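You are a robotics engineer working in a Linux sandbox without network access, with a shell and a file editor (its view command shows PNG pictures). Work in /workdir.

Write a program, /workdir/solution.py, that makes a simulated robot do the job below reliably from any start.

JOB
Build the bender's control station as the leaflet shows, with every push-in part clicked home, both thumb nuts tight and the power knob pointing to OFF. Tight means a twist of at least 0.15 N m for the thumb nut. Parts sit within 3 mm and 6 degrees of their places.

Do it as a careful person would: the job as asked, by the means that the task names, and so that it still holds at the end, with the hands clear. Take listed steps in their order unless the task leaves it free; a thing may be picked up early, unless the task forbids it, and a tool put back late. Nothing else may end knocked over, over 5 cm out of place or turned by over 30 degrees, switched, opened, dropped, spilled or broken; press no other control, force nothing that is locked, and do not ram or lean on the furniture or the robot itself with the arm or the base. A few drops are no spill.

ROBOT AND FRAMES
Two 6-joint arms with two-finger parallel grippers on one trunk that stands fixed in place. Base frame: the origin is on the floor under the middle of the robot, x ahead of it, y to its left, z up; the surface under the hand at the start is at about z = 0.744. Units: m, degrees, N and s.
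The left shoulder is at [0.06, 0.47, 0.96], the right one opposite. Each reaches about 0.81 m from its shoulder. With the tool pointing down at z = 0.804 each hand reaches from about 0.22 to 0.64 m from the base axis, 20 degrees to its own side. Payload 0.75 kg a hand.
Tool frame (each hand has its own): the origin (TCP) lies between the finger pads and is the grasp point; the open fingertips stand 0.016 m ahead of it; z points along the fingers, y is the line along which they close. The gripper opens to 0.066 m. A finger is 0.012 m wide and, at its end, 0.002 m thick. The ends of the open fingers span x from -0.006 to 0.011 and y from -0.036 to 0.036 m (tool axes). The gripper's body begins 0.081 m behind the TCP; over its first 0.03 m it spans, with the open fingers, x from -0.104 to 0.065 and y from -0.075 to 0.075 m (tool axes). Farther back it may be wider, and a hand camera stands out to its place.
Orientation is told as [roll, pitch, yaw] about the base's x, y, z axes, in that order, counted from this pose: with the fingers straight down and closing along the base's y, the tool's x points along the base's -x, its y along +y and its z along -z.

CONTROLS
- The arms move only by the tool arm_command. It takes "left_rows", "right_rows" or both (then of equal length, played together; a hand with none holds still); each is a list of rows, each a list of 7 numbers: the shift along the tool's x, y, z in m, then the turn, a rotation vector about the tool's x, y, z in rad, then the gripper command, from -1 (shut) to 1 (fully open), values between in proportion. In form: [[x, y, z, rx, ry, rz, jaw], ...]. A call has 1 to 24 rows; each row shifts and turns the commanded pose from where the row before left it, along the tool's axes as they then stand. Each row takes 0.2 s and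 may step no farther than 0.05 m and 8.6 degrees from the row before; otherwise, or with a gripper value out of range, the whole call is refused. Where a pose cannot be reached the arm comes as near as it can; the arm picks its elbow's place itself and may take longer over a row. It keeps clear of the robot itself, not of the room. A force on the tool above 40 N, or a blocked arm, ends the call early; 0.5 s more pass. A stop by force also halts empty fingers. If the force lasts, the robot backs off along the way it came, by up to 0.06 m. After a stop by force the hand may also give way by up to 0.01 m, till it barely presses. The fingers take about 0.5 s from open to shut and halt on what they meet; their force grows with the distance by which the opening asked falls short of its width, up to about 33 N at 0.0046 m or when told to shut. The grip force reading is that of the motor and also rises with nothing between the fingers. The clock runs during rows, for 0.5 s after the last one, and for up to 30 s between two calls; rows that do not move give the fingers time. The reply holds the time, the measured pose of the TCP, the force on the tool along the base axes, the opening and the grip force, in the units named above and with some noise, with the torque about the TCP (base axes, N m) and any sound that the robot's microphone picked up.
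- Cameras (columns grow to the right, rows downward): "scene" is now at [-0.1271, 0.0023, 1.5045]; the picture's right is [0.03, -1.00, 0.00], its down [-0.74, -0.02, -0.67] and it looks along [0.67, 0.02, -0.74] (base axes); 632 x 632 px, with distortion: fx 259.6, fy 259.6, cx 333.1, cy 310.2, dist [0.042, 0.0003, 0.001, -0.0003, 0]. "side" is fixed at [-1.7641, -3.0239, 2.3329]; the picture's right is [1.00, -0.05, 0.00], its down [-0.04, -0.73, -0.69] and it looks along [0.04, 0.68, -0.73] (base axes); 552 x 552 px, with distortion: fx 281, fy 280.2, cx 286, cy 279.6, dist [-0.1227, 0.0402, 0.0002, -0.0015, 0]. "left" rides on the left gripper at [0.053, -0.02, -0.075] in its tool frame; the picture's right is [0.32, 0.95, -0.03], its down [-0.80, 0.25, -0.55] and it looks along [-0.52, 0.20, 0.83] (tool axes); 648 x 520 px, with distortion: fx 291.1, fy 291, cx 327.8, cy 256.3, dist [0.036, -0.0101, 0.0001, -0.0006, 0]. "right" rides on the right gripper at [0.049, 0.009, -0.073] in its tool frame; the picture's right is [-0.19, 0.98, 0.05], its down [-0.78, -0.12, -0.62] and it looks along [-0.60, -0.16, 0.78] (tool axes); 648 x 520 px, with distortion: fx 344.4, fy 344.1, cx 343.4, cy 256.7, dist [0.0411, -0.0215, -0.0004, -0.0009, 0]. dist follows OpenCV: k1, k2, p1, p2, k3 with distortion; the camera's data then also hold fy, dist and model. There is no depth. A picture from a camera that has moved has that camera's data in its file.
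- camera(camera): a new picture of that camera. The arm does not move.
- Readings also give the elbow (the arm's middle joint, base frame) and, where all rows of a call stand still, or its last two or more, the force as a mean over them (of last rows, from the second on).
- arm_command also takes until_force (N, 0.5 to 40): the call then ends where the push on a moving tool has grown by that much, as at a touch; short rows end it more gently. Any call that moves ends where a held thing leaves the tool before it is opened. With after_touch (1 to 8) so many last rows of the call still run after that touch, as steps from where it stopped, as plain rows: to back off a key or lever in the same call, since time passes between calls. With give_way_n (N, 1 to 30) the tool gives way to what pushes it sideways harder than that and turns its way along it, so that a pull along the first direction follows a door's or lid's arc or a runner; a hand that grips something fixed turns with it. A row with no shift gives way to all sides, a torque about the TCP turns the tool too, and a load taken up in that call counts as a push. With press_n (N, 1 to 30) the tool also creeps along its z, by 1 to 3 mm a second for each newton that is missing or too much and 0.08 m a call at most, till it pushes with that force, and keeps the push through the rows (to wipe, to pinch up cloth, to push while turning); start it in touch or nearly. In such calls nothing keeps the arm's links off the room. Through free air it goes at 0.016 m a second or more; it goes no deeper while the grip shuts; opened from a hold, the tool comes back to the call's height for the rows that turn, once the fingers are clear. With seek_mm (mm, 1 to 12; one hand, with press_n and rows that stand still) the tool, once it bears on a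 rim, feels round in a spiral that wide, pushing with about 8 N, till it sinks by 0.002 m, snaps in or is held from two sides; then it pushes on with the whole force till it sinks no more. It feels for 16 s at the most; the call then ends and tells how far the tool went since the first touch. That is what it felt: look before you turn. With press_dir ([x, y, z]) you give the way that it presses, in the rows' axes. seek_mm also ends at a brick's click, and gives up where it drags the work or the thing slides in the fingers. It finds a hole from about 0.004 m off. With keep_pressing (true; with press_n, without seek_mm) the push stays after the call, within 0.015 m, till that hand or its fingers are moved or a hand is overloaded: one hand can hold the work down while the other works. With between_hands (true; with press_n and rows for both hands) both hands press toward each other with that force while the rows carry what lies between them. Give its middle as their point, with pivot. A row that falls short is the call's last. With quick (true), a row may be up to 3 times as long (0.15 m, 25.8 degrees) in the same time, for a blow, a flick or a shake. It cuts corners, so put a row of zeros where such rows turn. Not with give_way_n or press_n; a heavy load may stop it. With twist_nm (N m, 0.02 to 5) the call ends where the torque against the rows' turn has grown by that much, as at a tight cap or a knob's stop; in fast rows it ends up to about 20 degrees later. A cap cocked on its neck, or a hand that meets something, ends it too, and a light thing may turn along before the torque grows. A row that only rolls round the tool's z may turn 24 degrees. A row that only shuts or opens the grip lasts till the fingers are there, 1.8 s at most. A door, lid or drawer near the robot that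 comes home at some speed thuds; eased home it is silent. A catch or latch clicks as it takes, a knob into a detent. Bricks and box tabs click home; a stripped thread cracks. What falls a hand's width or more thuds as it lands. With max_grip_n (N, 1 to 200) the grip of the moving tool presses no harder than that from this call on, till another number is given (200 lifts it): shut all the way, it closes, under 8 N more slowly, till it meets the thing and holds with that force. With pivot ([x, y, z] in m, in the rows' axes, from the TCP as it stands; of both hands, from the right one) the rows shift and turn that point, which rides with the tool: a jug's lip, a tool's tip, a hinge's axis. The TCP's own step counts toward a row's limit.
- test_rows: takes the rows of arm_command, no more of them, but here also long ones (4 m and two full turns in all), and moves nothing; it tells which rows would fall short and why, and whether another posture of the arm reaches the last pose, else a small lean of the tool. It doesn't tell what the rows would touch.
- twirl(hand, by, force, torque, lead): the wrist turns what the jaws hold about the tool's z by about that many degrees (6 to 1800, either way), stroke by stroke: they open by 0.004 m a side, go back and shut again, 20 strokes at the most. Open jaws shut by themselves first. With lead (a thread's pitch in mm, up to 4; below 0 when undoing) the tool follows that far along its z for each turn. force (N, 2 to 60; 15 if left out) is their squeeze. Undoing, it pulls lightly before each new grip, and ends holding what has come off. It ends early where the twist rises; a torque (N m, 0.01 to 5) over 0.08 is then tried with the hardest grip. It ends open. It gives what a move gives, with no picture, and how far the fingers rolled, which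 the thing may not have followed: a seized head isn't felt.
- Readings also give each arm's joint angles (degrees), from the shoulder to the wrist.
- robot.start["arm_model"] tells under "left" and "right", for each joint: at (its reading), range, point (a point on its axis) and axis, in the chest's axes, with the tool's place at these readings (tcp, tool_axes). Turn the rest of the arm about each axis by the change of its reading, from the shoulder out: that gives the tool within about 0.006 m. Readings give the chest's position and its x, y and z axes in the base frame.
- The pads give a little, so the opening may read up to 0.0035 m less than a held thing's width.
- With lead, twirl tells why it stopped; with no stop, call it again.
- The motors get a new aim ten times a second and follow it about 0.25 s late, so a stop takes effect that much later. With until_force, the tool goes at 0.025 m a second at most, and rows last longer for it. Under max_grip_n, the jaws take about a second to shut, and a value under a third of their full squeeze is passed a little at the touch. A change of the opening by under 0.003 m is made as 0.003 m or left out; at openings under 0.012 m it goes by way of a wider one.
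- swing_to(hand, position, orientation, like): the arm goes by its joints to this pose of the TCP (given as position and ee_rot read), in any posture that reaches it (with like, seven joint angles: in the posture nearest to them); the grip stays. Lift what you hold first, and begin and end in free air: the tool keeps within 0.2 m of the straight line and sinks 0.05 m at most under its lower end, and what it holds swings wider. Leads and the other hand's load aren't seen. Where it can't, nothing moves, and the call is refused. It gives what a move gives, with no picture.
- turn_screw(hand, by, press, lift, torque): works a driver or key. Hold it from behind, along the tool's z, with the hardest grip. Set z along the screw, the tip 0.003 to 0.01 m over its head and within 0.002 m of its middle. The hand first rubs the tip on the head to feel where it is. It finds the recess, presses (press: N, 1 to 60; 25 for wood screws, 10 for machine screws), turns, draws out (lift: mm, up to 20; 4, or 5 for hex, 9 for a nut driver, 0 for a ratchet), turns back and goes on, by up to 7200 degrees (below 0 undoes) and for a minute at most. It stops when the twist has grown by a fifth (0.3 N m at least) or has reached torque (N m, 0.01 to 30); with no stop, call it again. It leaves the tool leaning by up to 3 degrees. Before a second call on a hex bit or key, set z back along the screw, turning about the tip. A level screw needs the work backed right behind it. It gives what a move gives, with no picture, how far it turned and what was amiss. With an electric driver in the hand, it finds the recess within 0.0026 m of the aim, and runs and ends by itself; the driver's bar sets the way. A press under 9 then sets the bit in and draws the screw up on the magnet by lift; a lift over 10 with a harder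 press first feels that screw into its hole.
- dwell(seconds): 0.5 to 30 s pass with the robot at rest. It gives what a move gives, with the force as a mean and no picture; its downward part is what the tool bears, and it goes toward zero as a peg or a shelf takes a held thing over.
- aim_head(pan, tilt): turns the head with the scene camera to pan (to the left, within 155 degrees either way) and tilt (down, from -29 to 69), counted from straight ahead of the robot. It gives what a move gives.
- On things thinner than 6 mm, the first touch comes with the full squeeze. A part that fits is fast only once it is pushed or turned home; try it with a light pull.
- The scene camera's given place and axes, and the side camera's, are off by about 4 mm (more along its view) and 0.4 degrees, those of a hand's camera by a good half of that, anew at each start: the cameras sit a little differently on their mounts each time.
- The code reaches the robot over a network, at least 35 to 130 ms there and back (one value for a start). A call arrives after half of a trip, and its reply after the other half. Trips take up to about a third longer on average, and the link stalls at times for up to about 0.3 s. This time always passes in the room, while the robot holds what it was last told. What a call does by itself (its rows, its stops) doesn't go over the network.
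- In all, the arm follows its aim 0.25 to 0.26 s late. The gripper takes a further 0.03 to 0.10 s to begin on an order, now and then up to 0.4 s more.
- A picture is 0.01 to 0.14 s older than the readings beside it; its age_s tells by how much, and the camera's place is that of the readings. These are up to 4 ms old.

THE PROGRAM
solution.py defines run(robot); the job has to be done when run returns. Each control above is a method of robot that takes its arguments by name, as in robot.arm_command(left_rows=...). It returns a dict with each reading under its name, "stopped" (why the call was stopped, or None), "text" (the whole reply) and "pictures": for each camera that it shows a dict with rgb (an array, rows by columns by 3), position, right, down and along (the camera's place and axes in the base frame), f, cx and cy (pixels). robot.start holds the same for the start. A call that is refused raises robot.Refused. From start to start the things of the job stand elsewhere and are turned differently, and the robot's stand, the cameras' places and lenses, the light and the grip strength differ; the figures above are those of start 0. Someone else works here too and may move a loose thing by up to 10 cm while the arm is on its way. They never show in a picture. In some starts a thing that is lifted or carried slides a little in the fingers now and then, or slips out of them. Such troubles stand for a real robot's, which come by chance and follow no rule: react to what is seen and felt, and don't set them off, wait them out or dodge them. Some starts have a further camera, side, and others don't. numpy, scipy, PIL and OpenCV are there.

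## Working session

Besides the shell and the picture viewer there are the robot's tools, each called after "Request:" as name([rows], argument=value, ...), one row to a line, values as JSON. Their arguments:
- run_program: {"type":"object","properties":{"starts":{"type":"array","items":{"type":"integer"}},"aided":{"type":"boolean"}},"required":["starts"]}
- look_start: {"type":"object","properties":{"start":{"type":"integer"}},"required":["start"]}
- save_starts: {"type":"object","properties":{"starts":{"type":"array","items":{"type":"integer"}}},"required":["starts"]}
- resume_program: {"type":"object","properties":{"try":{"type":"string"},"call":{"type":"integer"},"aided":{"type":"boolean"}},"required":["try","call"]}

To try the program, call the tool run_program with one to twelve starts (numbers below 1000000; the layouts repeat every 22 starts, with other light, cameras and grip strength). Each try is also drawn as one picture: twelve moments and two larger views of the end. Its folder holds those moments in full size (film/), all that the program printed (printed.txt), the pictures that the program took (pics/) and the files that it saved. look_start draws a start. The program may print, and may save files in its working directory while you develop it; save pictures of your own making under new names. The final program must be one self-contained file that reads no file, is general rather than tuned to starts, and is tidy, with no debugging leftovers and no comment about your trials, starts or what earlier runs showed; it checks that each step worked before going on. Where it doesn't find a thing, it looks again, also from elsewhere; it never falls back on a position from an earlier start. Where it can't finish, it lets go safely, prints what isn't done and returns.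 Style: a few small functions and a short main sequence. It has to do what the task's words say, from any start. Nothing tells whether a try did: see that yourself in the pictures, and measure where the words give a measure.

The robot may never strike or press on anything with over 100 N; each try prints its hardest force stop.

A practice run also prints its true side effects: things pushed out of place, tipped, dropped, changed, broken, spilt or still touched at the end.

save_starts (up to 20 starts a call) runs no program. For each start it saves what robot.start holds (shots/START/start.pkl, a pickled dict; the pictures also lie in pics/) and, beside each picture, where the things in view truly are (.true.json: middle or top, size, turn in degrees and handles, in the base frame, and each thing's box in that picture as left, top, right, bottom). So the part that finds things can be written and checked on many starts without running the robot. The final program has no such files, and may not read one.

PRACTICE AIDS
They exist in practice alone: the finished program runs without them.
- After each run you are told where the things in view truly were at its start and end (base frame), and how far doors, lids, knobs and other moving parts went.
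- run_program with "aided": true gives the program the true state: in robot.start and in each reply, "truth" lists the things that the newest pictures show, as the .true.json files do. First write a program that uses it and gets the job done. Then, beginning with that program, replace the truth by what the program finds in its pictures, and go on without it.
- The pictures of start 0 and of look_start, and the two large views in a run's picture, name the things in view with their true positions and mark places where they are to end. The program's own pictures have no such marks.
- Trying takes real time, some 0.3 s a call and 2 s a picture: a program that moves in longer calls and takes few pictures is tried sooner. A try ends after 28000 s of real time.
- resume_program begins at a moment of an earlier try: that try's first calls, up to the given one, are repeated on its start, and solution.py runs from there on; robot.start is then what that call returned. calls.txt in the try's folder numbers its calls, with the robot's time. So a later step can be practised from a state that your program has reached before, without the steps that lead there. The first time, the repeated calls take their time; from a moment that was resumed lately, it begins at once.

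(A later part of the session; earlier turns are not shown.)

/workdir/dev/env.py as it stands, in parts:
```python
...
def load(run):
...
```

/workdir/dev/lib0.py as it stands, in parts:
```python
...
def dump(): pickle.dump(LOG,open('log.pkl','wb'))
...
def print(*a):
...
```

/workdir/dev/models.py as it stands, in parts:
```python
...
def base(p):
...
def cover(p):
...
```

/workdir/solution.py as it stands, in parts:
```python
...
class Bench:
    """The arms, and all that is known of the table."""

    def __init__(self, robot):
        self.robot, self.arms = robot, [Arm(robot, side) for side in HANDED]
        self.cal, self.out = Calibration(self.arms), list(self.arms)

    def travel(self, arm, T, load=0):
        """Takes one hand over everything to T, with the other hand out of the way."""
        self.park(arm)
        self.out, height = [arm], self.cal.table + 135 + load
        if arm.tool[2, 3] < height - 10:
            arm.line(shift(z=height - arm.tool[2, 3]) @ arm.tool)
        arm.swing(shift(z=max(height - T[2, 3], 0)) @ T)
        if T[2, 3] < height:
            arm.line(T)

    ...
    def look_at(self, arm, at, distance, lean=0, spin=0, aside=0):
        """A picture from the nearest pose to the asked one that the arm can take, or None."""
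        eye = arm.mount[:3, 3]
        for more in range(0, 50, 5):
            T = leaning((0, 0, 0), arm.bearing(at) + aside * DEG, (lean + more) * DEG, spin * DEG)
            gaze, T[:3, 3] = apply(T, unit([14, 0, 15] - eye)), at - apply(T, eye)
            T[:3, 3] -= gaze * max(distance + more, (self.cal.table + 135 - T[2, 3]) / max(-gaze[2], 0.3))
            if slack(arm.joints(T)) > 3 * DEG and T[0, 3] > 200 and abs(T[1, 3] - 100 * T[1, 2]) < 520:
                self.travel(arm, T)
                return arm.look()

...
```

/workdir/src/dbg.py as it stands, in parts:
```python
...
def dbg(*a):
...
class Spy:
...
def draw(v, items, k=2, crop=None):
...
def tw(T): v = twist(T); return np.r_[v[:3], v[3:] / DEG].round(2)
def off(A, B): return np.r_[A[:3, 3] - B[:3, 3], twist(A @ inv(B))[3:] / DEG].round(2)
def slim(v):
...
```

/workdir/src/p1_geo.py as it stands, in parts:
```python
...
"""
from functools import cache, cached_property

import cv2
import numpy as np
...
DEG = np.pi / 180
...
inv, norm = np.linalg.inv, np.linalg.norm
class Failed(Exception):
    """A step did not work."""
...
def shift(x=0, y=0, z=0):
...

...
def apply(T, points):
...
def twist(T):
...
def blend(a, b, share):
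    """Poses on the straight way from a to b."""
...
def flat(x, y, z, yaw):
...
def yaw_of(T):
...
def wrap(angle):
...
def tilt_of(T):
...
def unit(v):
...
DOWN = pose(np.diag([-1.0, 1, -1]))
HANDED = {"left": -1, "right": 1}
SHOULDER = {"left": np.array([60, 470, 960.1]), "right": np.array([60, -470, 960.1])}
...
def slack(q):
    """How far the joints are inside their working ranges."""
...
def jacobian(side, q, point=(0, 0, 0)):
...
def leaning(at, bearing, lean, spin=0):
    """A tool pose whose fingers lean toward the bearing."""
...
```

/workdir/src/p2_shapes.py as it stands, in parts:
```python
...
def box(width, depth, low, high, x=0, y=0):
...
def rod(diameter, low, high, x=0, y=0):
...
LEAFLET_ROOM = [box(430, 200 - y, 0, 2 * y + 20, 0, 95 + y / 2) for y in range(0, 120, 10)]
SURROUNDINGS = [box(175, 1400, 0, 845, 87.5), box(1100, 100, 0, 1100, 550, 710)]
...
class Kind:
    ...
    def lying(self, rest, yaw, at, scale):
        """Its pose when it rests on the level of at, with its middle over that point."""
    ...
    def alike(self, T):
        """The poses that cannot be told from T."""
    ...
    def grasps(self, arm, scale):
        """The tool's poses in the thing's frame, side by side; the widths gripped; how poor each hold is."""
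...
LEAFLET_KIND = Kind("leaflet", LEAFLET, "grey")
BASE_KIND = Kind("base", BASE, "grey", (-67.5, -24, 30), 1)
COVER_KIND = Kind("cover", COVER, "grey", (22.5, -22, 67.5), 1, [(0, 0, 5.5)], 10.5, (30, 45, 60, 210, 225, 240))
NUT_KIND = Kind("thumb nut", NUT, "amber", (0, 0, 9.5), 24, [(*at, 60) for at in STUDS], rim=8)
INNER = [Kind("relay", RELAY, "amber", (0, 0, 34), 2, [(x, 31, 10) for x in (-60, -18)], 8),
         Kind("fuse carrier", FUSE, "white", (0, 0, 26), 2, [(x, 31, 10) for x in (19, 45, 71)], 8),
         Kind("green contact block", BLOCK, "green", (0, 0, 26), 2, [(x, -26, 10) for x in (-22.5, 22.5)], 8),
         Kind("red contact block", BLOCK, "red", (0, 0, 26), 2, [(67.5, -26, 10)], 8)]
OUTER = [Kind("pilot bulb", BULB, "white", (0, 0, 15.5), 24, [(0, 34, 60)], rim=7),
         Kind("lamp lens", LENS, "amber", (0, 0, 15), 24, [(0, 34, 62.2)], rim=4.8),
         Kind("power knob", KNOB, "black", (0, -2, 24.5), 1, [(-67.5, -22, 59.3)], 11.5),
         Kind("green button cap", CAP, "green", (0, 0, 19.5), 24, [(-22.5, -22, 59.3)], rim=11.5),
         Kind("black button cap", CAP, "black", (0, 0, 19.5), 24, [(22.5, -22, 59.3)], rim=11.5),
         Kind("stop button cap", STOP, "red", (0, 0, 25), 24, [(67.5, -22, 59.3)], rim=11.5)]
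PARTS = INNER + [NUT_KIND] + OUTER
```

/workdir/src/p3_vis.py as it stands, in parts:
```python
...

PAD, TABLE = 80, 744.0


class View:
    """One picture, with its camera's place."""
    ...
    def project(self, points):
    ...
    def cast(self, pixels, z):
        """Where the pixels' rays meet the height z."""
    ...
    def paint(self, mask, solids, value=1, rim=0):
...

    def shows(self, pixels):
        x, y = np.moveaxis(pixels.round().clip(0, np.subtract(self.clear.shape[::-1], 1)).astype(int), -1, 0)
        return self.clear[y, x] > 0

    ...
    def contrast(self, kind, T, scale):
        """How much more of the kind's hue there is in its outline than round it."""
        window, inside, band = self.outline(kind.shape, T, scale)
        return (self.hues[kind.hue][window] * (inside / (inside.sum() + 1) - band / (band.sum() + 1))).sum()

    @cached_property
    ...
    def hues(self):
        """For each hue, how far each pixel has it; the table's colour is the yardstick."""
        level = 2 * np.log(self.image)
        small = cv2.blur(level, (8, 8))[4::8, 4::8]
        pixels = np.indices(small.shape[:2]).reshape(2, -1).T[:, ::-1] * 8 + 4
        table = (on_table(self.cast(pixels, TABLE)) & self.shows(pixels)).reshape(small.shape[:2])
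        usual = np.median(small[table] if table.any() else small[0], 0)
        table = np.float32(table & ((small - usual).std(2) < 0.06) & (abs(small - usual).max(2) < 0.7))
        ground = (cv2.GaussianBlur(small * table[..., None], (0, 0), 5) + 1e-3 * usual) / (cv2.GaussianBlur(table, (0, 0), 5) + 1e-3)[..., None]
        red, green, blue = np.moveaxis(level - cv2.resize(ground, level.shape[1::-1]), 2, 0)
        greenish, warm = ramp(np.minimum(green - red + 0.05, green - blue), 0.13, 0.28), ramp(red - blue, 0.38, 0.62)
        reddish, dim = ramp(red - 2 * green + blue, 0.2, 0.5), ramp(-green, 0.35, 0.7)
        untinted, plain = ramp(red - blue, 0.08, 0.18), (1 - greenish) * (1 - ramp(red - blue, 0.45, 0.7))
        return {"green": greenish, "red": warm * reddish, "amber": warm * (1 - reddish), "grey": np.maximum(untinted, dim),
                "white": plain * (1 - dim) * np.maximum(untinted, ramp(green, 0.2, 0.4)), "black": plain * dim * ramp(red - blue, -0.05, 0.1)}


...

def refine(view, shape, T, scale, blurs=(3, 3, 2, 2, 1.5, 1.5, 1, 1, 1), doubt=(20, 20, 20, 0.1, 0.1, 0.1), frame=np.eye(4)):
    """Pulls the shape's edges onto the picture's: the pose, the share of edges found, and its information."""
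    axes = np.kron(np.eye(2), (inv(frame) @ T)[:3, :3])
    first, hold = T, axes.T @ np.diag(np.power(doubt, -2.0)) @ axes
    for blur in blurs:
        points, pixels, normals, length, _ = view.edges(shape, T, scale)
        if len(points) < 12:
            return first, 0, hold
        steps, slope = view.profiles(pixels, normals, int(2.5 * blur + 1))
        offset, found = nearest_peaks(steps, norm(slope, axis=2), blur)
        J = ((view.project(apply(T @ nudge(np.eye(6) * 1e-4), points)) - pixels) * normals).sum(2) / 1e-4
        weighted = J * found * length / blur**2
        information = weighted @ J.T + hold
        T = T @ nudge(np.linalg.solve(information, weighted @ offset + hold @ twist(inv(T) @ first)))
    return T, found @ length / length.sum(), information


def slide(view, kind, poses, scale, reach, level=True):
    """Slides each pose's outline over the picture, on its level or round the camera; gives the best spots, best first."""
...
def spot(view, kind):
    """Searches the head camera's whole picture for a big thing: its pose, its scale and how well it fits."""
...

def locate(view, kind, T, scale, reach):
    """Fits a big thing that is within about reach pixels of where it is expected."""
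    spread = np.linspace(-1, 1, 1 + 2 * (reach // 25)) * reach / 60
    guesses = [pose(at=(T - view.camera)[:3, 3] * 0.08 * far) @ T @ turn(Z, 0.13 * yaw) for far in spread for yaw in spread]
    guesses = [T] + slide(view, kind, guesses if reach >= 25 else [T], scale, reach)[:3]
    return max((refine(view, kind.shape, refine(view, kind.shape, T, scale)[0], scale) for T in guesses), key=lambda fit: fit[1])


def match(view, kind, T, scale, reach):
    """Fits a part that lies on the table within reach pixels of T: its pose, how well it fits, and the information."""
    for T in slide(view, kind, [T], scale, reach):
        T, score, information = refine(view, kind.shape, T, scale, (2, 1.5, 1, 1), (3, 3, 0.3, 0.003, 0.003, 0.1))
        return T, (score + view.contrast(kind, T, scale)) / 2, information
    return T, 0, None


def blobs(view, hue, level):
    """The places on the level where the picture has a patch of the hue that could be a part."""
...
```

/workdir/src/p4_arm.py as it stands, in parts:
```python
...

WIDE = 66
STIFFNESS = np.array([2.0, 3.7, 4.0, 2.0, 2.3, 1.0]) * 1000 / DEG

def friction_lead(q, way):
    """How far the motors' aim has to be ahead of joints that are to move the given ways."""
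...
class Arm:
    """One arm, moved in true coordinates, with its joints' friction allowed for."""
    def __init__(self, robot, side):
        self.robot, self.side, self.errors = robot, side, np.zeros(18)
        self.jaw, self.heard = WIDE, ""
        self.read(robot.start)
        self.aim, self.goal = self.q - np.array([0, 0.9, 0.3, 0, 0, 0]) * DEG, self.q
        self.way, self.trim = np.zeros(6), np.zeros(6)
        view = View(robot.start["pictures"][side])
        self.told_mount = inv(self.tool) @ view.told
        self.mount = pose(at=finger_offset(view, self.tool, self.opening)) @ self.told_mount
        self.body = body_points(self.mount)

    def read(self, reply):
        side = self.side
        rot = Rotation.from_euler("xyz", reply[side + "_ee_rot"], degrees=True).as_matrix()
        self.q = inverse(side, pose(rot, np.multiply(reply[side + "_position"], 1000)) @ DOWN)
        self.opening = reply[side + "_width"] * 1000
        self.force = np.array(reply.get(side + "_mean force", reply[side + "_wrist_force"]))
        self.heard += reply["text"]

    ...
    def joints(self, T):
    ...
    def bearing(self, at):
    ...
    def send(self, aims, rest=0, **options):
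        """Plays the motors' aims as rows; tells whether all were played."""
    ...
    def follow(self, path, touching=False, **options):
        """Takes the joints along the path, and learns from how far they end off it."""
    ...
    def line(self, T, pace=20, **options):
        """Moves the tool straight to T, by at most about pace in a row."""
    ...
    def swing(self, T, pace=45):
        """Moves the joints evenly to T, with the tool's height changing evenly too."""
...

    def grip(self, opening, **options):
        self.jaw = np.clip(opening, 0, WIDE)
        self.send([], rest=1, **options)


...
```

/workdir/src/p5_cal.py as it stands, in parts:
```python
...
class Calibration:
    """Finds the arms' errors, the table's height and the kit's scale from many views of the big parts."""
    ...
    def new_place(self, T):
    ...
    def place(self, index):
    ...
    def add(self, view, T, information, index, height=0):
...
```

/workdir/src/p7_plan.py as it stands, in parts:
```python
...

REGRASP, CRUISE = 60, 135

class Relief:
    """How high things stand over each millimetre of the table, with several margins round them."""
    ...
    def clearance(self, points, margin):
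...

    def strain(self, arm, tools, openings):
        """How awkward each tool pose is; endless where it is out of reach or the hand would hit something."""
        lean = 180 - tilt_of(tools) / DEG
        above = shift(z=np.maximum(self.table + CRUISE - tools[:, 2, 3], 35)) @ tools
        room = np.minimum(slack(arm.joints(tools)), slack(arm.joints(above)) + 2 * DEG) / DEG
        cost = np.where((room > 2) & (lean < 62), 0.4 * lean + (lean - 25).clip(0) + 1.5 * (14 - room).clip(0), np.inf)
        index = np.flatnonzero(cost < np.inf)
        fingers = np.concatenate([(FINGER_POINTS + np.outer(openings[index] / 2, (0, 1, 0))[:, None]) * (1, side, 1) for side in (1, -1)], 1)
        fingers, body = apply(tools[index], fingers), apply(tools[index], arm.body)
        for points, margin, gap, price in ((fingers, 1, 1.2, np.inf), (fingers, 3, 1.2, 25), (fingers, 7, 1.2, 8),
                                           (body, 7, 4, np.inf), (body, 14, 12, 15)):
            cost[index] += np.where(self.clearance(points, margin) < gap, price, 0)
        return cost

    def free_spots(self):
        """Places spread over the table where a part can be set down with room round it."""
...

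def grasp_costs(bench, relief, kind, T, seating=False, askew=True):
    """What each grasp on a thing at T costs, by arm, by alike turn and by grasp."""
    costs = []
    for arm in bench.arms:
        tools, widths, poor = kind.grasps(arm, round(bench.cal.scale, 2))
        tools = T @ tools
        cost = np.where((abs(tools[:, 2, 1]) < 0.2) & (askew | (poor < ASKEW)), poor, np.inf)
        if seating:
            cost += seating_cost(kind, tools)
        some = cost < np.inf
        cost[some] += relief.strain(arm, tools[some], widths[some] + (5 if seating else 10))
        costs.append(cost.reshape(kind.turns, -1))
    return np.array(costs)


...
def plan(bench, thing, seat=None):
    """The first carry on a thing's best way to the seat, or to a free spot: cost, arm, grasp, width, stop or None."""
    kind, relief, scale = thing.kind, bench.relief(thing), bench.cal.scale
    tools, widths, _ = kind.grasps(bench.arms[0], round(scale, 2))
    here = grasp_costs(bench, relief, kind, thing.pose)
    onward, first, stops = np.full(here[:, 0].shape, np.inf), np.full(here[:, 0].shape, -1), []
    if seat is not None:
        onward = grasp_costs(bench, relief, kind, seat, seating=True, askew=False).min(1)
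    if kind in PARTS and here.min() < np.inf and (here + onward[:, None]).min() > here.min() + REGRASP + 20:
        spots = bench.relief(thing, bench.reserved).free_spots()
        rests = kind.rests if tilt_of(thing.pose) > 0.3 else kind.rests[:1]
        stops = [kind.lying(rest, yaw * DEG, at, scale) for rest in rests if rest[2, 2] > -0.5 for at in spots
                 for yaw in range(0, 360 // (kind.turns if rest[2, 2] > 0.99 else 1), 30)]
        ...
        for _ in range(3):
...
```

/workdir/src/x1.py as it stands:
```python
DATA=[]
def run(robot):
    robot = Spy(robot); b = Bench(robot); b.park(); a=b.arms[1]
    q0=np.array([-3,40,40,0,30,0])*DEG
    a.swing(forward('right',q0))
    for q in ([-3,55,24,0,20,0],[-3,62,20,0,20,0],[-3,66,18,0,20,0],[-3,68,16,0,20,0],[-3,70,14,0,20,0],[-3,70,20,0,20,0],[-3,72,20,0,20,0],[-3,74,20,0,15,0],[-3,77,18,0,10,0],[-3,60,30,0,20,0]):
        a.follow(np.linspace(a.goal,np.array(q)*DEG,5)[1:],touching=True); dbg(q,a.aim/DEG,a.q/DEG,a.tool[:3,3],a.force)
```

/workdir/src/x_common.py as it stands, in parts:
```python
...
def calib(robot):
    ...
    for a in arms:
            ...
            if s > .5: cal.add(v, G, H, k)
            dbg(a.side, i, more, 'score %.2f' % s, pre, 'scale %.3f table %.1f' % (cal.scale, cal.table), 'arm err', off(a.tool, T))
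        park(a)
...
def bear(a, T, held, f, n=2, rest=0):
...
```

```bash
cd /workdir/src; grep -h "pull\|^\[[0-9]*\] \(0\|10\|270\) " ../runs/021_start0/dbg.txt | cut -c1-120; python3 - <<'EOF'
s=open('p3_vis.py').read()
s=s.replace('''    def shows(self''','''    def without(self, solids):
        """The same view, blind where the solids are."""
        view = copy(self)
        view.hues, view.edge_maps = self.hues, self.edge_maps
        view.clear = self.paint(self.clear.copy(), solids, 0, rim=2)
        return view

    def shows(self''')
s=s.replace('''        return (self.hues[kind.hue][window] * (inside / (inside.sum() + 1) - band / (band.sum() + 1))).sum()
''','''        weights = inside / (inside.sum() + 1) - band / (band.sum() + 1)
        return max((self.hues[kind.hue][window] * weights).sum(), 0.6 * (self.hues["any"][window] * weights).sum())
''')
s=s.replace('"grey": np.maximum(untinted, dim),','"any": np.max([untinted, dim, greenish], 0),')
s=s.replace('''its pose, how well it fits, and the information."""''','''its pose and how well it fits."""''')
s=s.replace("T, score, information = refine(view, kind.shape, T, scale, (2, 1.5, 1, 1), (3, 3, 0.3","T, score, _ = refine(view, kind.shape, T, scale, (2, 1.5, 1, 1), (3, 3, 0.3").replace(" / 2, information\n    return T, 0, None"," / 2\n    return T, 0")
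open('p3_vis.py','w').write(s)
s=open('p2_shapes.py').read().replace('"grey"','"any"'); open('p2_shapes.py','w').write(s)
s=open('p1_geo.py').read().replace('from functools','from copy import copy\nfrom functools'); open('p1_geo.py','w').write(s)
s=open('p4_arm.py').read()
s=s.replace('''        self.heard += reply["text"]''','''        self.torque = reply[side + "_torque"][2]
        self.clicked |= any(sound in line for line in reply["text"].splitlines() if line.startswith("heard") for sound in CLICKS)''')
s=s.replace('self.jaw, self.heard = WIDE, ""','self.jaw, self.clicked = WIDE, False').replace("WIDE = 66\n",'WIDE, CLICKS = 66, ("snap", "click", "pop")\n')
s=s.replace('''    def grip(self''','''    def bear(self, T, point, force, rows=2, rest=0):
        """Pushes down through a point of the tool, by aiming the soft joints beyond the pose T."""
        self.goal = q = self.joints(T)
        give = -force * jacobian(self.side, q + self.errors[:6], point)[2] / STIFFNESS
        shoulder = np.eye(6)[1]
        return self.send(np.linspace(self.aim, q + friction_lead(q, shoulder) + self.trim * shoulder + give, rows + 1)[1:], rest)

    def relax(self):
        self.goal, self.way = self.q, np.zeros(6)
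        self.follow([self.q], touching=True)

    def roll(self, angle, step=23 * DEG, **options):
        """Rolls the wrist alone to the angle, which grows clockwise."""
        aim = np.r_[self.aim[:5], HANDED[self.side] * angle]
        done = self.send(np.linspace(self.aim, aim, int(abs(aim[5] - self.aim[5]) / step) + 2)[1:], **options)
        self.goal = self.q
        return done

    def grip(self''')
open('p4_arm.py','w').write(s)
s=open('p7_plan.py').read().replace("REGRASP, CRUISE = 60, 135","REGRASP = 60").replace("bench.relief(thing), bench","relief_of(bench, [thing]), bench").replace("bench.relief(thing, bench.reserved)","relief_of(bench, [thing], bench.reserved)")
s=s.replace('''def grasp_costs(''','''def relief_of(bench, without, more=()):
    things = [thing for thing in [bench.cover, bench.base] + bench.loose if thing not in without]
    leaflet = [apply(bench.leaflet.pose, solid * bench.leaflet.scale) for solid in LEAFLET_ROOM]
    return Relief([solid for thing in things for solid in thing.solids] + leaflet + SURROUNDINGS + list(more), bench.cal.table)


def grasp_costs(''')
s+='''

def next_carry(bench, things, seat=None):
    """The best first carry for one of the things; where none can be gripped, one that takes a neighbour away."""
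    (cost, *carry), thing = min(((plan(bench, thing, seat), thing) for thing in things), key=lambda option: option[0][0])
    if cost < np.inf:
        return thing, *carry
    inward = thing.middle + 40 * unit(min((at - thing.middle for at in SHOULDER.values()), key=norm))
    bench.reserved.append(rod(260, 0, TABLE + 30, *inward[:2]))
    for other in sorted(bench.loose, key=lambda other: norm(other.middle - inward)):
        if other is not thing and norm(other.middle - inward) < 140:
            cost, *carry = plan(bench, other)
            if cost < np.inf:
                return other, *carry
    raise Failed(f"the {thing.kind.name} cannot be reached")


def plan_drag(bench):
    """Where to pull the station so that both hands reach it: goal, floor swept, parts in the way, arm, grasp, width."""
    station, options = bench.station, []
    for x, y in product((310, 335, 360), (-40, 0, 40)):
        goal = flat(x, y, station.pose[2, 3], -np.pi / 2)
        way = blend(station.pose, goal, np.linspace(0, 1, 7))
        swept = list(apply(way, box(260, 140, 0, 9) * station.scale)) + [apply(goal, box(300, 180, 0, 9) * station.scale)]
        floor = Relief(swept, bench.cal.table)
        in_way = [part for part in bench.loose if floor.clearance(np.vstack(part.solids), 7) < -4]
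        relief = relief_of(bench, in_way + [station, bench.base])
        costs = np.max([grasp_costs(bench, relief, station.kind, T) for T in way], 0).reshape(2, -1)
        side, grasp = np.unravel_index(costs.argmin(), costs.shape)
        tools, widths, _ = station.kind.grasps(bench.arms[side], round(station.scale, 2))
        options.append((costs.min() + 20 * len(in_way) + (x + abs(y)) / 2, goal, swept, in_way, bench.arms[side], tools[grasp], widths[grasp]))
    cost, *drag = min(options, key=lambda option: option[0])
    if cost == np.inf:
        raise Failed("the base cannot be reached")
    return drag
'''
open('p7_plan.py','w').write(s)
s=open('p1_geo.py').read().replace('cached_property\n','cached_property\nfrom itertools import product\n',1); open('p1_geo.py','w').write(s)
EOF
cat > p6_bench.py <<'EOF'


# ---------------------------------------------------------------- what is on the table

CRUISE = 135
STANDS = [(290, 25, 0, 0), (270, 30, 40, 0), (260, 35, -45, -35), (250, 35, 60, 35),
          (250, 35, 0, 35), (250, 30, -40, 0), (250, 35, 0, -35), (230, 15, 0, 0)]
NEAR_STANDS = [(230, 0, 0, 0), (220, 5, 70, 20), (220, 5, -70, -20)]


class Thing:
    """A thing that has been seen, with its pose and the parts that are fitted to it."""

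    def __init__(self, kind, T, scale):
        self.kind, self.pose, self.scale, self.fitted = kind, T, scale, []

    @property
    def middle(self):
        return apply(self.pose, self.kind.shape.middle * self.scale)

    @property
    def fittings(self):
        return [apply(self.pose, solid) for part in self.fitted for solid in part.solids]

    @property
    def solids(self):
        return [apply(self.pose, solid * self.scale) for solid in self.kind.shape.solids] + self.fittings

    def seat(self, at):
        return self.pose @ pose(at=np.multiply(at, self.scale))

    def hides(self, view, points):
        eye, *points = apply(inv(self.pose), np.vstack([view.camera[:3, 3], points])) / self.scale
        return self.kind.shape.hides(eye, np.array(points), 3)


class Bench:
    """The arms, and all that is known of the table."""

    def __init__(self, robot):
        self.robot, self.arms = robot, [Arm(robot, side) for side in HANDED]
        self.cal, self.out = Calibration(self.arms), list(self.arms)
        self.leaflet, self.cover, self.base = self.big = [Thing(kind, None, 1) for kind in (LEAFLET_KIND, COVER_KIND, BASE_KIND)]
        self.station, self.loose, self.reserved = self.base, [], []
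        self.hold = self.last_seen = None

    def rise(self, arm, load=0):
        while arm.tool[2, 3] < self.cal.table + CRUISE + load - 15:
            if not arm.line(shift(z=self.cal.table + CRUISE + load - arm.tool[2, 3]) @ arm.tool):
                raise Failed(f"the {arm.side} hand is caught")

    def park(self, but=None):
        for arm in [arm for arm in self.out if arm is not but]:
            self.rise(arm)
            arm.swing(leaning(SHOULDER[arm.side] + (225, 0, 50), 0, 0))
            self.out.remove(arm)

    def travel(self, arm, T, load=0):
        """Takes one hand over everything to T, with the other hand out of the way."""
        self.park(arm)
        self.out, lift = [arm], self.cal.table + CRUISE + load - T[2, 3]
        self.rise(arm, load)
        arm.swing(shift(z=max(lift, 0)) @ T, 30 if self.hold else 45)
        if lift > 0 and not arm.line(T):
            raise Failed(f"the {arm.side} arm met something")

    def look_at(self, arm, at, distance, lean=0, spin=0, aside=0):
        """A picture from the nearest pose to the asked one that the arm can take, or None."""
        eye, arm.jaw = arm.mount[:3, 3], WIDE
        for more in range(0, 50, 5):
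            T = leaning((0, 0, 0), arm.bearing(at) + aside * DEG, (lean + more) * DEG, spin * DEG)
            gaze, T[:3, 3] = apply(T, unit([14, 0, 15] - eye)), at - apply(T, eye)
            T[:3, 3] -= gaze * max(distance + more, (self.cal.table + CRUISE - T[2, 3]) / max(-gaze[2], 0.3))
            if slack(arm.joints(T)) > 3 * DEG and T[0, 3] > 200 and abs(T[1, 3] - 100 * T[1, 2]) < 520:
                self.travel(arm, T)
                return arm.look()

    def faces(self, view, points):
        """Whether the view shows each point from near, and well clear of the big things."""
        points = np.reshape(points, (-1, 3))
        shown = view.shows(view.project(points[:, None] + np.r_[np.eye(3), -np.eye(3)] * 7)).all(1)
        return shown & (norm(points - view.camera[:3, 3], axis=1) < 350) & ~np.any([big.hides(view, points) for big in self.big], 0)

    def find_big(self, things):
        """Finds big things roughly, with the head's camera."""
        self.park()
        for pan, tilt in (0, 46), (18, 52), (-18, 40):
            self.robot.aim_head(pan=pan, tilt=tilt)
            view, scores = View(self.robot.camera(camera="scene")["pictures"]["scene"]), []
            for thing in self.big:
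                if thing in things:
                    thing.pose, thing.scale, score = spot(view, thing.kind)
                    scores.append(score)
                    dbg(thing.kind.name, tw(thing.pose), '%.2f %.2f' % (thing.scale, score))  #D
                view = view.without(thing.solids)
            if min(scores) > 0.65:
                return
        raise Failed("the base, the cover or the leaflet is not in sight")

    def measure(self, thing, arms, stands):
        """Looks at a big thing from several sides, which tells its pose and the arms' errors."""
        index, count = self.cal.new_place(thing.pose), 0
        height = COVER_KIND.seats[0][2] if self.cover is thing is self.station else 0
        for arm, stand in product(sorted(arms, key=lambda arm: arm not in self.out), stands):
            if view := self.look_at(arm, thing.middle, *stand):
                reach = 75 if len(self.cal.sightings[arm]) < 3 or not count else 40
                T, score, information = locate(view, thing.kind, thing.pose, self.cal.scale, reach)
                pre = off(T, thing.pose)  #D
                if score > 0.58 - 0.01 * len(thing.fitted):
                    self.cal.add(view, T, information, index, height)
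                    thing.pose, count = self.cal.place(index) @ shift(z=height * self.cal.scale), count + 1
                    self.base.scale = self.cover.scale = self.cal.scale
                dbg(' measure', thing.kind.name, arm.side, stand, 'score %.2f' % score, pre, 'scale %.3f table %.1f' % (self.cal.scale, self.cal.table))  #D
        return count > 0

    def find_again(self, thing):
        if not self.measure(thing, self.arms, NEAR_STANDS):
            self.find_big([thing])
            if not self.measure(thing, self.arms, NEAR_STANDS):
                raise Failed(f"the {thing.kind.name} is not in sight")

    def survey(self):
        self.find_big(self.big)
        self.cal.scale = (self.cover.scale + self.base.scale) / 2
        if not self.measure(self.base, self.arms[::-1], STANDS) or not self.measure(self.cover, self.arms, NEAR_STANDS):
            raise Failed("the hands' cameras do not see the base and the cover")

    def missing(self):
        known = [thing.kind for thing in self.loose + self.base.fitted + self.cover.fitted]
        return [kind for kind in PARTS if known.count(kind) < len(kind.seats)]

    def find_parts(self):
        """Looks over the table from several sides, first where a part was lost, until none is missing."""
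        cells = np.array(list(product(range(240, 760, 45), range(-540, 541, 45), [self.cal.table + 15])))
        cells = cells[[all(abs(apply(inv(big.pose), at)[:2] / (130, 70)).max() > big.scale for big in self.big[1:]) for at in cells]]
        nearness = np.exp(-(norm(cells[:, None] - cells, axis=2) / 90) ** 2)
        rounds = [] if self.last_seen is None else [2 * (norm((cells - self.last_seen)[:, :2], axis=1) < 130)]
        seen, busy, views = np.zeros(len(cells)), np.zeros(len(cells)), []
        for wanted in rounds + [1.5, 3, 5]:
            while self.missing() and (lack := (wanted + 2 * busy - seen).clip(0, 1)).any():
                k = np.argmax(lack * (nearness @ lack).clip(0, 5) * [1 + (self.arms[int(at[1] < 0)] in self.out) for at in cells])
                arm, aside = self.arms[int(cells[k, 1] < 0)], (0, 35, -35)[len(views) % 3]
                seen += nearness[k] ** 2 / 2
                if view := self.look_at(arm, cells[k], 215, 10, 0, aside) or self.look_at(arm, cells[k], 215, -20, aside):
                    views.append(view)
                    seen += self.faces(view, cells)
                    for _, at in self.patches(view, self.loose):
                        busy[norm(cells - at, axis=1).argmin()] = 1
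            if self.missing():  #D
                dbg('search', len(views), 'views', [k.name for k in self.missing()][:3]); keep('search', self, views)  #D
            self.recognise(views)
        if self.missing():
            raise Failed("not found: " + ", ".join(kind.name for kind in self.missing()))

    def patches(self, view, known):
        """The hue and the place of each patch in the view that might be a missing part."""
        return [(hue, at) for hue in sorted({kind.hue for kind in self.missing()}) for at in blobs(view, hue, self.cal.table + 15)
                if self.faces(view, at)[0]
                and not any(thing.hides(view, view.cast(view.project(at), self.cal.table))[0] for thing in self.big + known)]

    def guesses(self, view, hue, at):
        """The missing parts that could make a patch, each in each way of lying, with the yaw that fits best."""
        table, scale = self.cal.table, self.cal.scale
        for kind in self.missing():
            for rest in kind.rests if kind.hue == hue else ():
                height = Thing(kind, kind.lying(rest, 0, (0, 0, table), scale), scale).middle[2]
                x, y, _ = view.cast(view.project(at), height)[0]
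                yaws = np.arange(0, 360 / (kind.turns if abs(rest[2, 2]) > 0.99 else 1), 15) * DEG
                for T in slide(view, kind, [kind.lying(rest, yaw, (x, y, table), scale) for yaw in yaws], scale, 16)[:1]:
                    T, score = match(view, kind, T, scale, 2)
                    if score > 0.45:
                        yield Thing(kind, T, scale)

    def recognise(self, views):
        """Adds the missing parts that explain the patches best in all the views together."""
        rated = []
        for view in views:
            for hue, at in self.patches(view, self.loose + [part for score, part in rated if score > 0.66]):
                for part in self.guesses(view, hue, at):
                    scores = [match(v, part.kind, part.pose, part.scale, 5)[1] for v in views if self.faces(v, part.middle)[0]]
                    rated.append((np.mean(sorted(scores)[len(scores) // 4:] + [0.35]) - 0.04 * (tilt_of(part.pose) > 0.3), part))
        for score, part in sorted(rated, key=lambda pair: -pair[0]):
            if all(norm((part.middle - other.middle)[:2]) > 18 for other in self.loose) and score > .42: dbg('  cand %.2f' % score, part.kind.name, part.middle.round(), 'tilt %.0f' % (tilt_of(part.pose) / DEG), part.kind in self.missing())  #D
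            if score > 0.5 and part.kind in self.missing() and all(norm((part.middle - other.middle)[:2]) > 18 for other in self.loose):
                self.loose.append(part)

    def check(self, view, thing, solids=()):
        """Corrects a thing's pose by a close view; one that is not there is given up for lost."""
        eye = view.camera[:3, 3]
        if thing in self.big:
            view = view.without(list(solids) + thing.fittings)
            T, score, _ = locate(view, thing.kind, thing.pose, thing.scale, 12, ON_TABLE)
            if score < 0.6:
                T, score, _ = locate(view, thing.kind, thing.pose, thing.scale, 50, ON_TABLE)
        else:
            view = view.without([solid for other in self.loose if norm(other.middle - eye) < norm(thing.middle - eye) for solid in other.solids])
            T, score = match(view, thing.kind, match(view, thing.kind, thing.pose, thing.scale, 20)[0], thing.scale, 2)
        dbg(' check', thing.kind.name, '%.2f' % score, off(T, thing.pose)); snap('check', view, [(thing.kind.shape, T, thing.scale)])  #D
        if score < 0.42:
            self.lose(thing)
        thing.pose = T

    def lose(self, thing):
        self.last_seen = thing.middle
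        if thing in self.loose:
            self.loose.remove(thing)
        else:
            self.astray.append(thing)
        raise Failed(f"the {thing.kind.name} is not where it was")
EOF
sed -i 's/self.station, self.loose, self.reserved = self.base, \[\], \[\]/self.station, self.loose, self.astray, self.reserved = self.base, [], [], []/' p6_bench.py
python3 - <<'EOF'
s=open('p3_vis.py').read()
s=s.replace("PAD, TABLE = 80, 744.0\n","PAD, TABLE = 80, 744.0\nANYWHERE, ON_TABLE, IN_HAND = (20, 20, 20, 0.1, 0.1, 0.1), (5, 5, 0.4, 0.003, 0.003, 0.1), (2, 0.5, 1.2, 0.012, 0.04, 0.02)\n")
s=s.replace("doubt=(20, 20, 20, 0.1, 0.1, 0.1)","doubt=ANYWHERE").replace("(3, 3, 0.3, 0.003, 0.003, 0.1)","ON_TABLE")
s=s.replace("def locate(view, kind, T, scale, reach):","def locate(view, kind, T, scale, reach, doubt=ANYWHERE):")
s=s.replace("refine(view, kind.shape, refine(view, kind.shape, T, scale)[0], scale) for T","refine(view, kind.shape, T, scale, (4, 3, 3, 3, 2, 2, 2, 1.5, 1.5, 1, 1, 1), doubt) for T")
open('p3_vis.py','w').write(s)
EOF
cat > p8_skills.py <<'EOF'


# ---------------------------------------------------------------- handling


class Hold:
    """A thing in a hand."""

    def __init__(self, bench, arm, thing):
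        self.bench, self.arm, self.thing, self.width = bench, arm, thing, arm.opening + 1.3
        self.held = inv(arm.tool) @ thing.pose
        self.held[1, 3] -= apply(self.held, thing.kind.grip * thing.scale)[1]

    @property
    def pose(self):
        return self.arm.tool @ self.held

    def tool_for(self, T):
        return T @ inv(self.held)

    def feel(self):
        if self.arm.opening < 6:
            self.thing.pose, self.bench.hold = self.pose, None
            self.bench.lose(self.thing)

    def look(self):
        """Sees how the thing sits in the fingers now."""
        self.feel()
        view, thing = self.arm.look(), self.thing
        T, score, _ = refine(view, thing.kind.shape, view.tool @ self.held, thing.scale, (6, 5, 4, 3, 3, 2, 2, 1.5, 1, 1), IN_HAND, view.tool)
        dbg(' held', thing.kind.name, '%.2f' % score, off(inv(view.tool) @ T, self.held), '%.1f' % self.arm.opening); snap('held', view, [(thing.kind.shape, T, thing.scale)])  #D
        self.held, thing.pose = inv(view.tool) @ T, T
        return view

    def best_of(self, poses, extra=0):
        """Of poses for the thing, the one that is easiest for the hand."""
        tools = self.tool_for(np.array(poses))
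        cost = relief_of(self.bench, [self.thing]).strain(self.arm, shift(z=1.5) @ tools, np.full(len(tools), self.width + 4), lenient=True)
        cost = cost + 300 * abs(tools[:, 2, 1]) + extra
        if cost.min() == np.inf:
            raise Failed(f"the {self.thing.kind.name} sits badly in the hand")
        return poses[cost.argmin()]

    def carry(self, T):
        hang = self.arm.tool[2, 3] - apply(self.pose, self.thing.kind.shape.corners * self.thing.scale)[:, 2].min()
        self.bench.travel(self.arm, self.tool_for(T), max(hang - 20, 0))
        self.feel()

    def lower(self, T, heights, touching=False):
        self.arm.follow(self.arm.joints(self.tool_for(shift(z=heights) @ T)), touching)
        self.feel()
        return (self.pose - T)[:3, 3]

    def land(self, T):
        """Comes down from straight above T until the thing touches, or has sunk in."""
        for _ in range(5):
            if norm(self.lower(T, [10, 10, 7, 4.5, 2.5])[:2]) < 0.8:
                break
        e = off(self.pose, T)  #D
        sunk = -self.lower(T, [1, -0.5, -2, -3.5, -5], touching=True)[2]
        dbg('  land', _, e[:3], '->', off(self.pose, T), self.arm.force)  #D
        return sunk

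    def press(self, force):
        done = self.arm.bear(self.arm.tool, self.held[:3, 3], force, rest=2)
        self.feel()
        return done

    def release(self, gap):
        self.arm.relax()
        self.thing.pose, self.bench.hold = self.pose, None
        self.arm.grip(self.width + gap)
        self.arm.line(self.arm.tool @ shift(z=-50), 10)


def pick(bench, thing, arm, grasp, width):
    """Grips the thing after a close look at it."""
    arm.jaw, expected = width + 12, thing.pose
    bench.travel(arm, thing.pose @ grasp @ shift(z=-50))
    bench.check(arm.look(), thing)
    if norm((thing.pose @ grasp - expected @ grasp)[:3, 3]) > 6:
        raise Failed(f"the {thing.kind.name} has moved")
    goal = thing.pose @ grasp
    for back in 28, 18, 9, 3, 0:
        arm.line(goal @ shift(z=-back), 5)
    for _ in range(3):
        if (abs(twist(inv(goal) @ arm.tool)[:3]) > (1, 2, 1)).any():
            arm.follow(arm.joints(goal @ shift(z=[-7, -7, -4, -2, 0])))
    dbg(' grip', tw(inv(goal) @ arm.tool), arm.force)  #D
    arm.grip(0, max_grip_n=200)
    dbg(' gripped %.1f of %.1f' % (arm.opening, width), tw(inv(goal) @ arm.tool))  #D
    if not 0.6 * width - 2 < arm.opening < width + 2:
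        bench.lose(thing)
    bench.hold = Hold(bench, arm, thing)
    return bench.hold


def set_down(hold, poses):
    bench, thing = hold.bench, hold.thing
    T = hold.best_of(poses)
    hold.carry(shift(z=30) @ T)
    hold.look()
    for heights in [22, 16], [12, 8], [6, 4]:
        hold.lower(T, heights)
    hold.lower(T, [2.5, 1, -0.5, -2], touching=True)
    dbg(' put', off(hold.pose, T), hold.arm.force)  #D
    hold.release(12)
    thing.pose = T
    bench.check(hold.arm.look(), thing)


def spiral(count):
    k = np.arange(count)
    return shift(0.4 * np.sqrt(k) * np.cos(2.4 * k), 0.4 * np.sqrt(k) * np.sin(2.4 * k))


def hover(hold, at):
    """Brings the thing over its seat and looks at both; gives the pose in which it is to sit."""
    station, kind = hold.bench.station, hold.thing.kind
    poses = kind.alike(station.seat(at))
    wound = HANDED[hold.arm.side] * hold.arm.joints(hold.tool_for(poses))[:, 5] / DEG
    seat = inv(station.pose) @ hold.best_of(poses, 5 * abs(wound + 135) * (kind is NUT_KIND))
    hold.carry(station.pose @ seat @ shift(z=kind.rim + 22))
    view = hold.look()
    if kind is not COVER_KIND:
        hold.bench.check(view, station, hold.thing.solids)
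    return station.pose @ seat


def push_in(hold, at):
    """Feels the part into its seat and presses until it clicks."""
    arm, rim, seat = hold.arm, hold.thing.kind.rim * hold.thing.scale, hover(hold, at)
    arm.clicked = False
    for offset in spiral(10):
        if hold.land(offset @ seat @ shift(z=rim)) > 2:
            for force in range(4, 30, 4):
                done = hold.press(force)
                dbg('  press', force, off(hold.pose, seat)[:3], arm.force)  #D
                if arm.clicked or not done or arm.force[2] > 31 or (force > 4 and (hold.pose - seat)[2, 3] > 2 + rim / 4):
                    break
            if arm.clicked or (hold.pose - seat)[2, 3] <= 2 + rim / 4:
                break
    if not arm.clicked:
        arm.relax()
        hold.look()
        if norm((hold.pose - seat)[:3, 3]) > 4:
            raise Failed(f"the {hold.thing.kind.name} does not go in")
    hold.release(6)
    return arm.clicked


def press_home(bench, part):
    """Presses on a part in its seat with the shut fingers until it clicks."""
    top = apply(part.pose, (0, 0, part.kind.shape.corners[:, 2].max() * part.scale))
    tools = np.array([leaning(top, side * DEG, lean * DEG) @ shift(-4, 0, -16) for side in range(0, 360, 15) for lean in range(-30, 31, 5)])
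    relief = relief_of(bench, [part])
    costs = np.array([relief.strain(arm, tools, np.zeros(len(tools))) for arm in bench.arms])
    arm, tool = bench.arms[costs.min(1).argmin()], tools[costs.min(0).argmin()]
    arm.jaw, arm.clicked = 0, False
    bench.travel(arm, shift(z=25) @ tool)
    for height in 14, 8, 4, -3:
        arm.line(shift(z=height) @ tool, 4, touching=height < 0)
    for force in range(6, 34, 3):
        if not arm.bear(arm.tool, (4, 0, 16), force, rest=2) or arm.clicked:
            break
        dbg('  top', force, off(arm.tool, tool)[:3], arm.force)  #D
    arm.relax()
    bench.rise(arm)
    return arm.clicked


def put_cover_on(hold, at):
    seat = hover(hold, at)
    for offset in spiral(10):
        if hold.land(offset @ seat @ shift(z=COVER_KIND.rim + 2)) > 3:
            hold.lower(seat, [6, 4, 2, 0, -2, -4], touching=True)
            hold.look()
            dbg('  cover', off(hold.pose, seat), hold.arm.force)  #D
            if (hold.pose - seat)[2, 3] < 2 and tilt_of(hold.pose) < DEG:
                return hold.release(12)
    raise Failed("the cover does not go on")


def start_nut(hold, at):
    """Turns the nut on its stud until a light pull shows that the thread has caught."""
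    arm, seat = hold.arm, hover(hold, at)
    for offset in spiral(6):
        hold.lower(seat, [30])
        hold.land(offset @ seat @ shift(z=NUT_KIND.rim + 1))
        for angle in np.arange(0, 271, 45) * DEG:
            T = offset @ seat @ flat(0, 0, (hold.pose - seat)[2, 3], -angle)
            arm.bear(hold.tool_for(T), hold.held[:3, 3], 2, rows=6)
            dbg('  thread', tw(inv(seat) @ hold.pose), arm.force, arm.torque)  #D
        low = hold.pose
        rise = hold.lower(low, [2, 4, 6, 8], touching=True)[2]
        dbg('  pull', rise, arm.force)  #D
        if rise < 4:
            arm.relax()
            return seat, (hold.tool_for(low) - seat)[2, 3]
    raise Failed("the thumb nut does not catch its thread")


def grip_nut(arm, seat, height, angle, force):
    arm.grip(36)
    arm.roll(angle)
    arm.line(flat(*apply(seat, (0, 0, height)), yaw_of(arm.tool @ DOWN)) @ DOWN)
    arm.grip(0, max_grip_n=force)


def wrench(arm):
    """Turns on in small steps; tells whether the nut stood firm against well over the twist asked for."""
    twists = [0]
    for angle in np.arange(-58, -20, 2) * DEG:
        arm.roll(angle)
        twists.append(arm.torque)
        dbg('  wrench %.1f' % (arm.q[5] / DEG), arm.torque, arm.force, arm.opening)  #D
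        if min(twists[-2:]) > 0.34 or min(twists[-7:]) > 0.24:
            return True
    return False


def screw_on(hold, at):
    arm, (seat, height) = hold.arm, start_nut(hold, at)
    hold.bench.hold, tight = None, False
    for _ in range(20):
        grip_nut(arm, seat, height, -150 * DEG, 12)
        p = tw(inv(seat) @ arm.tool @ DOWN)[:3]  #D
        free, height = arm.roll(150 * DEG, 15 * DEG, twist_nm=0.12), max(height - 0.8, 19)
        dbg('  stroke', p, tw(inv(seat) @ arm.tool @ DOWN)[:3], '%.0f' % (arm.q[5] / DEG), arm.torque, arm.force, '%.1f' % arm.opening)  #D
        if not free:
            grip_nut(arm, seat, height, -60 * DEG, 200)
            if tight := wrench(arm):
                break
    hold.release(14)
    return tight
EOF
cat > p9_main.py <<'EOF'


# ---------------------------------------------------------------- the job


def recover(bench):
    """Sets down what is held, frees the hands and finds the big things that have moved."""
    if hold := bench.hold:
        kind, spots = hold.thing.kind, relief_of(bench, [hold.thing], bench.reserved).free_spots()
        bench.rise(hold.arm)
        hold.look()
        set_down(hold, [kind.lying(np.eye(4), yaw * DEG, at, hold.thing.scale) for at in spots for yaw in range(0, 360, 30)])
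    for arm in bench.out:
        arm.grip(arm.opening + 10)
        bench.rise(arm)
    while bench.astray:
        bench.find_again(bench.astray[0])
        bench.astray.pop(0)


def insist(bench, step, *details):
    """Repeats a step until it says that it is done, getting over what goes wrong on the way."""
    trouble = Failed("it took too many moves")
    for _ in range(14):
        try:
            checkpoint(bench, step.__name__, *details)  #D
            recover(bench)
            bench.find_parts()
            if step(bench, *details):
                return
        except Failed as failure:
            trouble = failure
            dbg('TROUBLE', failure)  #D
    raise trouble


def lift(bench, thing, arm, grasp, width):
    dbg('LIFT', thing.kind.name, thing.middle.round(), arm.side, 'lean %.0f' % (180 - tilt_of(thing.pose @ grasp) / DEG), (arm.joints(thing.pose @ grasp) / DEG).round())  #D
    hold = pick(bench, thing, arm, grasp, width)
    arm.line(shift(z=45) @ arm.tool, 10)
    hold.look()
    return hold


def bring_near(bench):
    """Slides the station to where both hands reach it, after taking the parts in its way aside."""
    station = bench.station
    if norm(station.pose[:2, 3] - (330, 0)) < 65 and abs(wrap(yaw_of(station.pose) + np.pi / 2)) < 30 * DEG:
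        bench.reserved = [apply(station.pose, box(300, 180, 0, 9) * station.scale)]
        return True
    goal, bench.reserved, in_way, *grip = plan_drag(bench)
    dbg('DRAG', tw(goal), [p.kind.name for p in in_way], grip[0].side, tw(grip[1] @ DOWN))  #D
    if in_way:
        thing, *grip, stop = next_carry(bench, in_way)
        return set_down(lift(bench, thing, *grip), thing.kind.alike(stop))
    hold = pick(bench, station, *grip)
    bench.hold, bench.astray = None, [station]
    for T in blend(station.pose, goal, np.arange(1, 5) / 4):
        hold.arm.line(hold.tool_for(T), 10, touching=True)
        dbg('  drag', off(hold.pose, T), hold.arm.force, hold.arm.opening)  #D
    hold.arm.line(shift(*(goal - hold.pose)[:2, 3].clip(-20, 20)) @ hold.tool_for(goal), 5, touching=True)
    hold.release(16)


def fit(bench, kind, at):
    """Makes the next carry toward having a thing of the kind in the seat; tells whether it sits there."""
    station, things = bench.station, [thing for thing in bench.loose + [bench.cover] if thing.kind is kind]
    if not bring_near(bench):
        return False
    thing, *grip, stop = next_carry(bench, things, station.seat(at))
    hold = lift(bench, thing, *grip)
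    if stop is not None:
        return set_down(hold, thing.kind.alike(stop))
    if kind is COVER_KIND:
        put_cover_on(hold, at)
        bench.station, bench.astray = thing, [thing]
        return True
    home = screw_on(hold, at) if kind is NUT_KIND else push_in(hold, at)
    thing.pose = station.seat(at)
    if not (home or (kind is not NUT_KIND and press_home(bench, thing))):
        print(f"Not sure: the {kind.name} may not be home.")
    thing.pose = inv(station.pose) @ thing.pose
    bench.loose.remove(thing)
    station.fitted.append(thing)
    return True


def run(robot):
    robot = Spy(robot)  #D
    steps = [(kind, at) for kind in INNER + [COVER_KIND, NUT_KIND] + OUTER for at in kind.seats]
    if RESUME: bench = restore(robot, RESUME, steps)  #D
    else:  #D
      bench = Bench(robot)
    try:
        if not RESUME:  #D
          bench.survey()
        while steps:
            insist(bench, fit, *steps[0])
            steps.pop(0)
        print("The control station is built.")
    except (Failed, robot.Refused) as trouble:
        print(f"Stopped, as {trouble}. Not fitted:", ", ".join(kind.name for kind, _ in steps))
    bench.park()
EOF
python3 - <<'EOF'
s=open('p7_plan.py').read()
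s=s.replace("def strain(self, arm, tools, openings):","def strain(self, arm, tools, openings, lenient=False):")
s=s.replace("(room > 2) & (lean < 62)","(room > 2 - 3 * lenient) & (lean < 62 + 5 * lenient)").replace("(body, 7, 4, np.inf)","(body, 3 if lenient else 7, 0 if lenient else 4, np.inf)")
open('p7_plan.py','w').write(s)
s=open('dbg.py').read()
s+='''
RESUME = None
def snap(name, v, items): cv2.imwrite('d%04d_%s.jpg' % (Spy.n, name), draw(v, items, 1.5)[:560])
def pack(b):
    th = lambda t: (t.kind.name, t.pose, t.scale, [th(f) for f in t.fitted]); every = b.big + b.loose
    return dict(n=Spy.n, arms=[{k: v for k, v in a.__dict__.items() if k != 'robot'} for a in b.arms], cal=dict(table=b.cal.table, scale=b.cal.scale, places=b.cal.places), sight=[b.cal.sightings[a] for a in b.arms],
        things=[th(t) for t in every], out=[b.arms.index(a) for a in b.out], station=every.index(b.station), astray=[every.index(t) for t in b.astray],
        rest={k: v for k, v in b.__dict__.items() if k in ('reserved', 'last_seen')}, hold=b.hold and (b.arms.index(b.hold.arm), every.index(b.hold.thing), {k: v for k, v in b.hold.__dict__.items() if k not in ('bench', 'arm', 'thing')}))
def unpack(d, robot=None):
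    K = {k.name: k for k in PARTS + [LEAFLET_KIND, COVER_KIND, BASE_KIND]}
    def th(x): t = Thing(K[x[0]], x[1], x[2]); t.fitted = [th(f) for f in x[3]]; return t
    b = Bench.__new__(Bench); b.robot = robot; b.arms = []
    for s in d['arms']: a = Arm.__new__(Arm); a.__dict__.update(s); a.robot = robot; b.arms.append(a)
    b.cal = Calibration(b.arms); b.cal.__dict__.update(d['cal']); b.cal.sightings = dict(zip(b.arms, d['sight'])); every = [th(x) for x in d['things']]
    b.leaflet, b.cover, b.base = b.big = every[:3]; b.loose = every[3:]; b.out = [b.arms[i] for i in d['out']]; b.station = every[d['station']]; b.astray = [every[i] for i in d['astray']]; b.__dict__.update(d['rest']); b.hold = None
    if d['hold']: h = b.hold = Hold.__new__(Hold); h.bench, h.arm, h.thing = b, b.arms[d['hold'][0]], every[d['hold'][1]]; h.__dict__.update(d['hold'][2])
    return b
def checkpoint(b, name, *a): pickle.dump(pack(b), open('c%d.pkl' % Spy.n, 'wb')); dbg('=====', name, *[getattr(x, 'name', x) for x in a], 'cpu %.0f' % time.process_time())
def keep(name, b, views): pickle.dump((pack(b), [slim(v) for v in views]), open('%s%d.pkl' % (name, Spy.n), 'wb'))
def restore(robot, path, steps):
    d = pickle.load(open('/workdir/runs/' + path + '.pkl', 'rb')); b = unpack(d, robot); Spy.n = d['n']
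    del steps[:len(b.base.fitted) + len(b.cover.fitted) + (b.station is b.cover)]
    return b
'''
open('dbg.py','w').write(s)
EOF
mv x1.py x_common.py old/; ./mk.sh dbg.py
```

```text
[142] 10 [ -0.91  -1.17  10.8   -0.05   0.34 120.02] [ 1.3 -1.9  1.5] 130.17577010803015
[143] 0 [ -0.91  -1.17  10.7   -0.05   0.34 120.02] [0.5 1.  3.3] [0.18, 0.2, 0.03]
[155] 270 [   1.68    1.76    9.27    0.16   -0.12 -149.57] [0.1 0.2 0.6] [0.17, -0.15, 0.0]
[157] pull [   1.02    1.91    9.28   -0.04    0.11 -149.77] [ 2.3 -3.6 -6.3]
[159] pull [  -2.03    3.66    9.68   -0.86    0.92 -149.57] [-1.2 -1.9 -7.8]
```

Request:
run_program(starts=[44], aided=true)

```text
start 44: the program ran to its end; ended at 2131 s after 1138 calls; force stops 1, the hardest at 40 N; side effects: none; picture: runs/031_start44/film.png
truly, at the start (base frame, m): control station base middle [0.535, 0.02, 0.782], turned -100.0 degrees; control station cover middle [0.572, 0.31, 0.781], turned -77.0 degrees; plug-in relay middle [0.423, -0.074, 0.766], turned 150.0 degrees; plug-in relay middle [0.51, -0.259, 0.766], turned 177.0 degrees; fuse carrier middle [0.555, -0.175, 0.761], turned -172.0 degrees; fuse carrier middle [0.51, -0.219, 0.761], turned -66.0 degrees; fuse carrier middle [0.557, -0.279, 0.761], turned -58.0 degrees; green contact block middle [0.575, -0.219, 0.764], turned 93.0 degrees; green contact block middle [0.626, -0.146, 0.764], turned -6.0 degrees; red contact block middle [0.343, -0.209, 0.764], turned -94.0 degrees; green button cap middle [0.388, -0.387, 0.756], turned -99.0 degrees; black button cap middle [0.373, 0.239, 0.756], turned -118.0 degrees; stop button cap middle [0.515, -0.318, 0.761], turned -78.0 degrees; power knob middle [0.352, 0.365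, 0.76], turned -80.0 degrees; pilot bulb middle [0.292, 0.3, 0.755], turned -44.0 degrees; lamp lens middle [0.583, -0.344, 0.757], turned -76.0 degrees
truly, at the end (base frame, m): control station base middle [0.338, -0.049, 0.782], turned -76.0 degrees; control station cover middle [0.338, -0.049, 0.787], turned -76.0 degrees; green button cap middle [0.311, -0.032, 0.823], turned 66.0 degrees; black button cap middle [0.322, -0.077, 0.823], turned 20.0 degrees; stop button cap middle [0.333, -0.122, 0.828], turned -172.0 degrees; power knob middle [0.301, 0.013, 0.827], turned -75.0 degrees; lamp lens middle [0.372, -0.041, 0.827], turned 57.0 degrees; thumb nut middle [0.346, 0.058, 0.82], turned -172.0 degrees; thumb nut middle [0.395, -0.141, 0.822], turned 84.0 degrees
Not sure: the thumb nut may not be home.
The control station is built.
```

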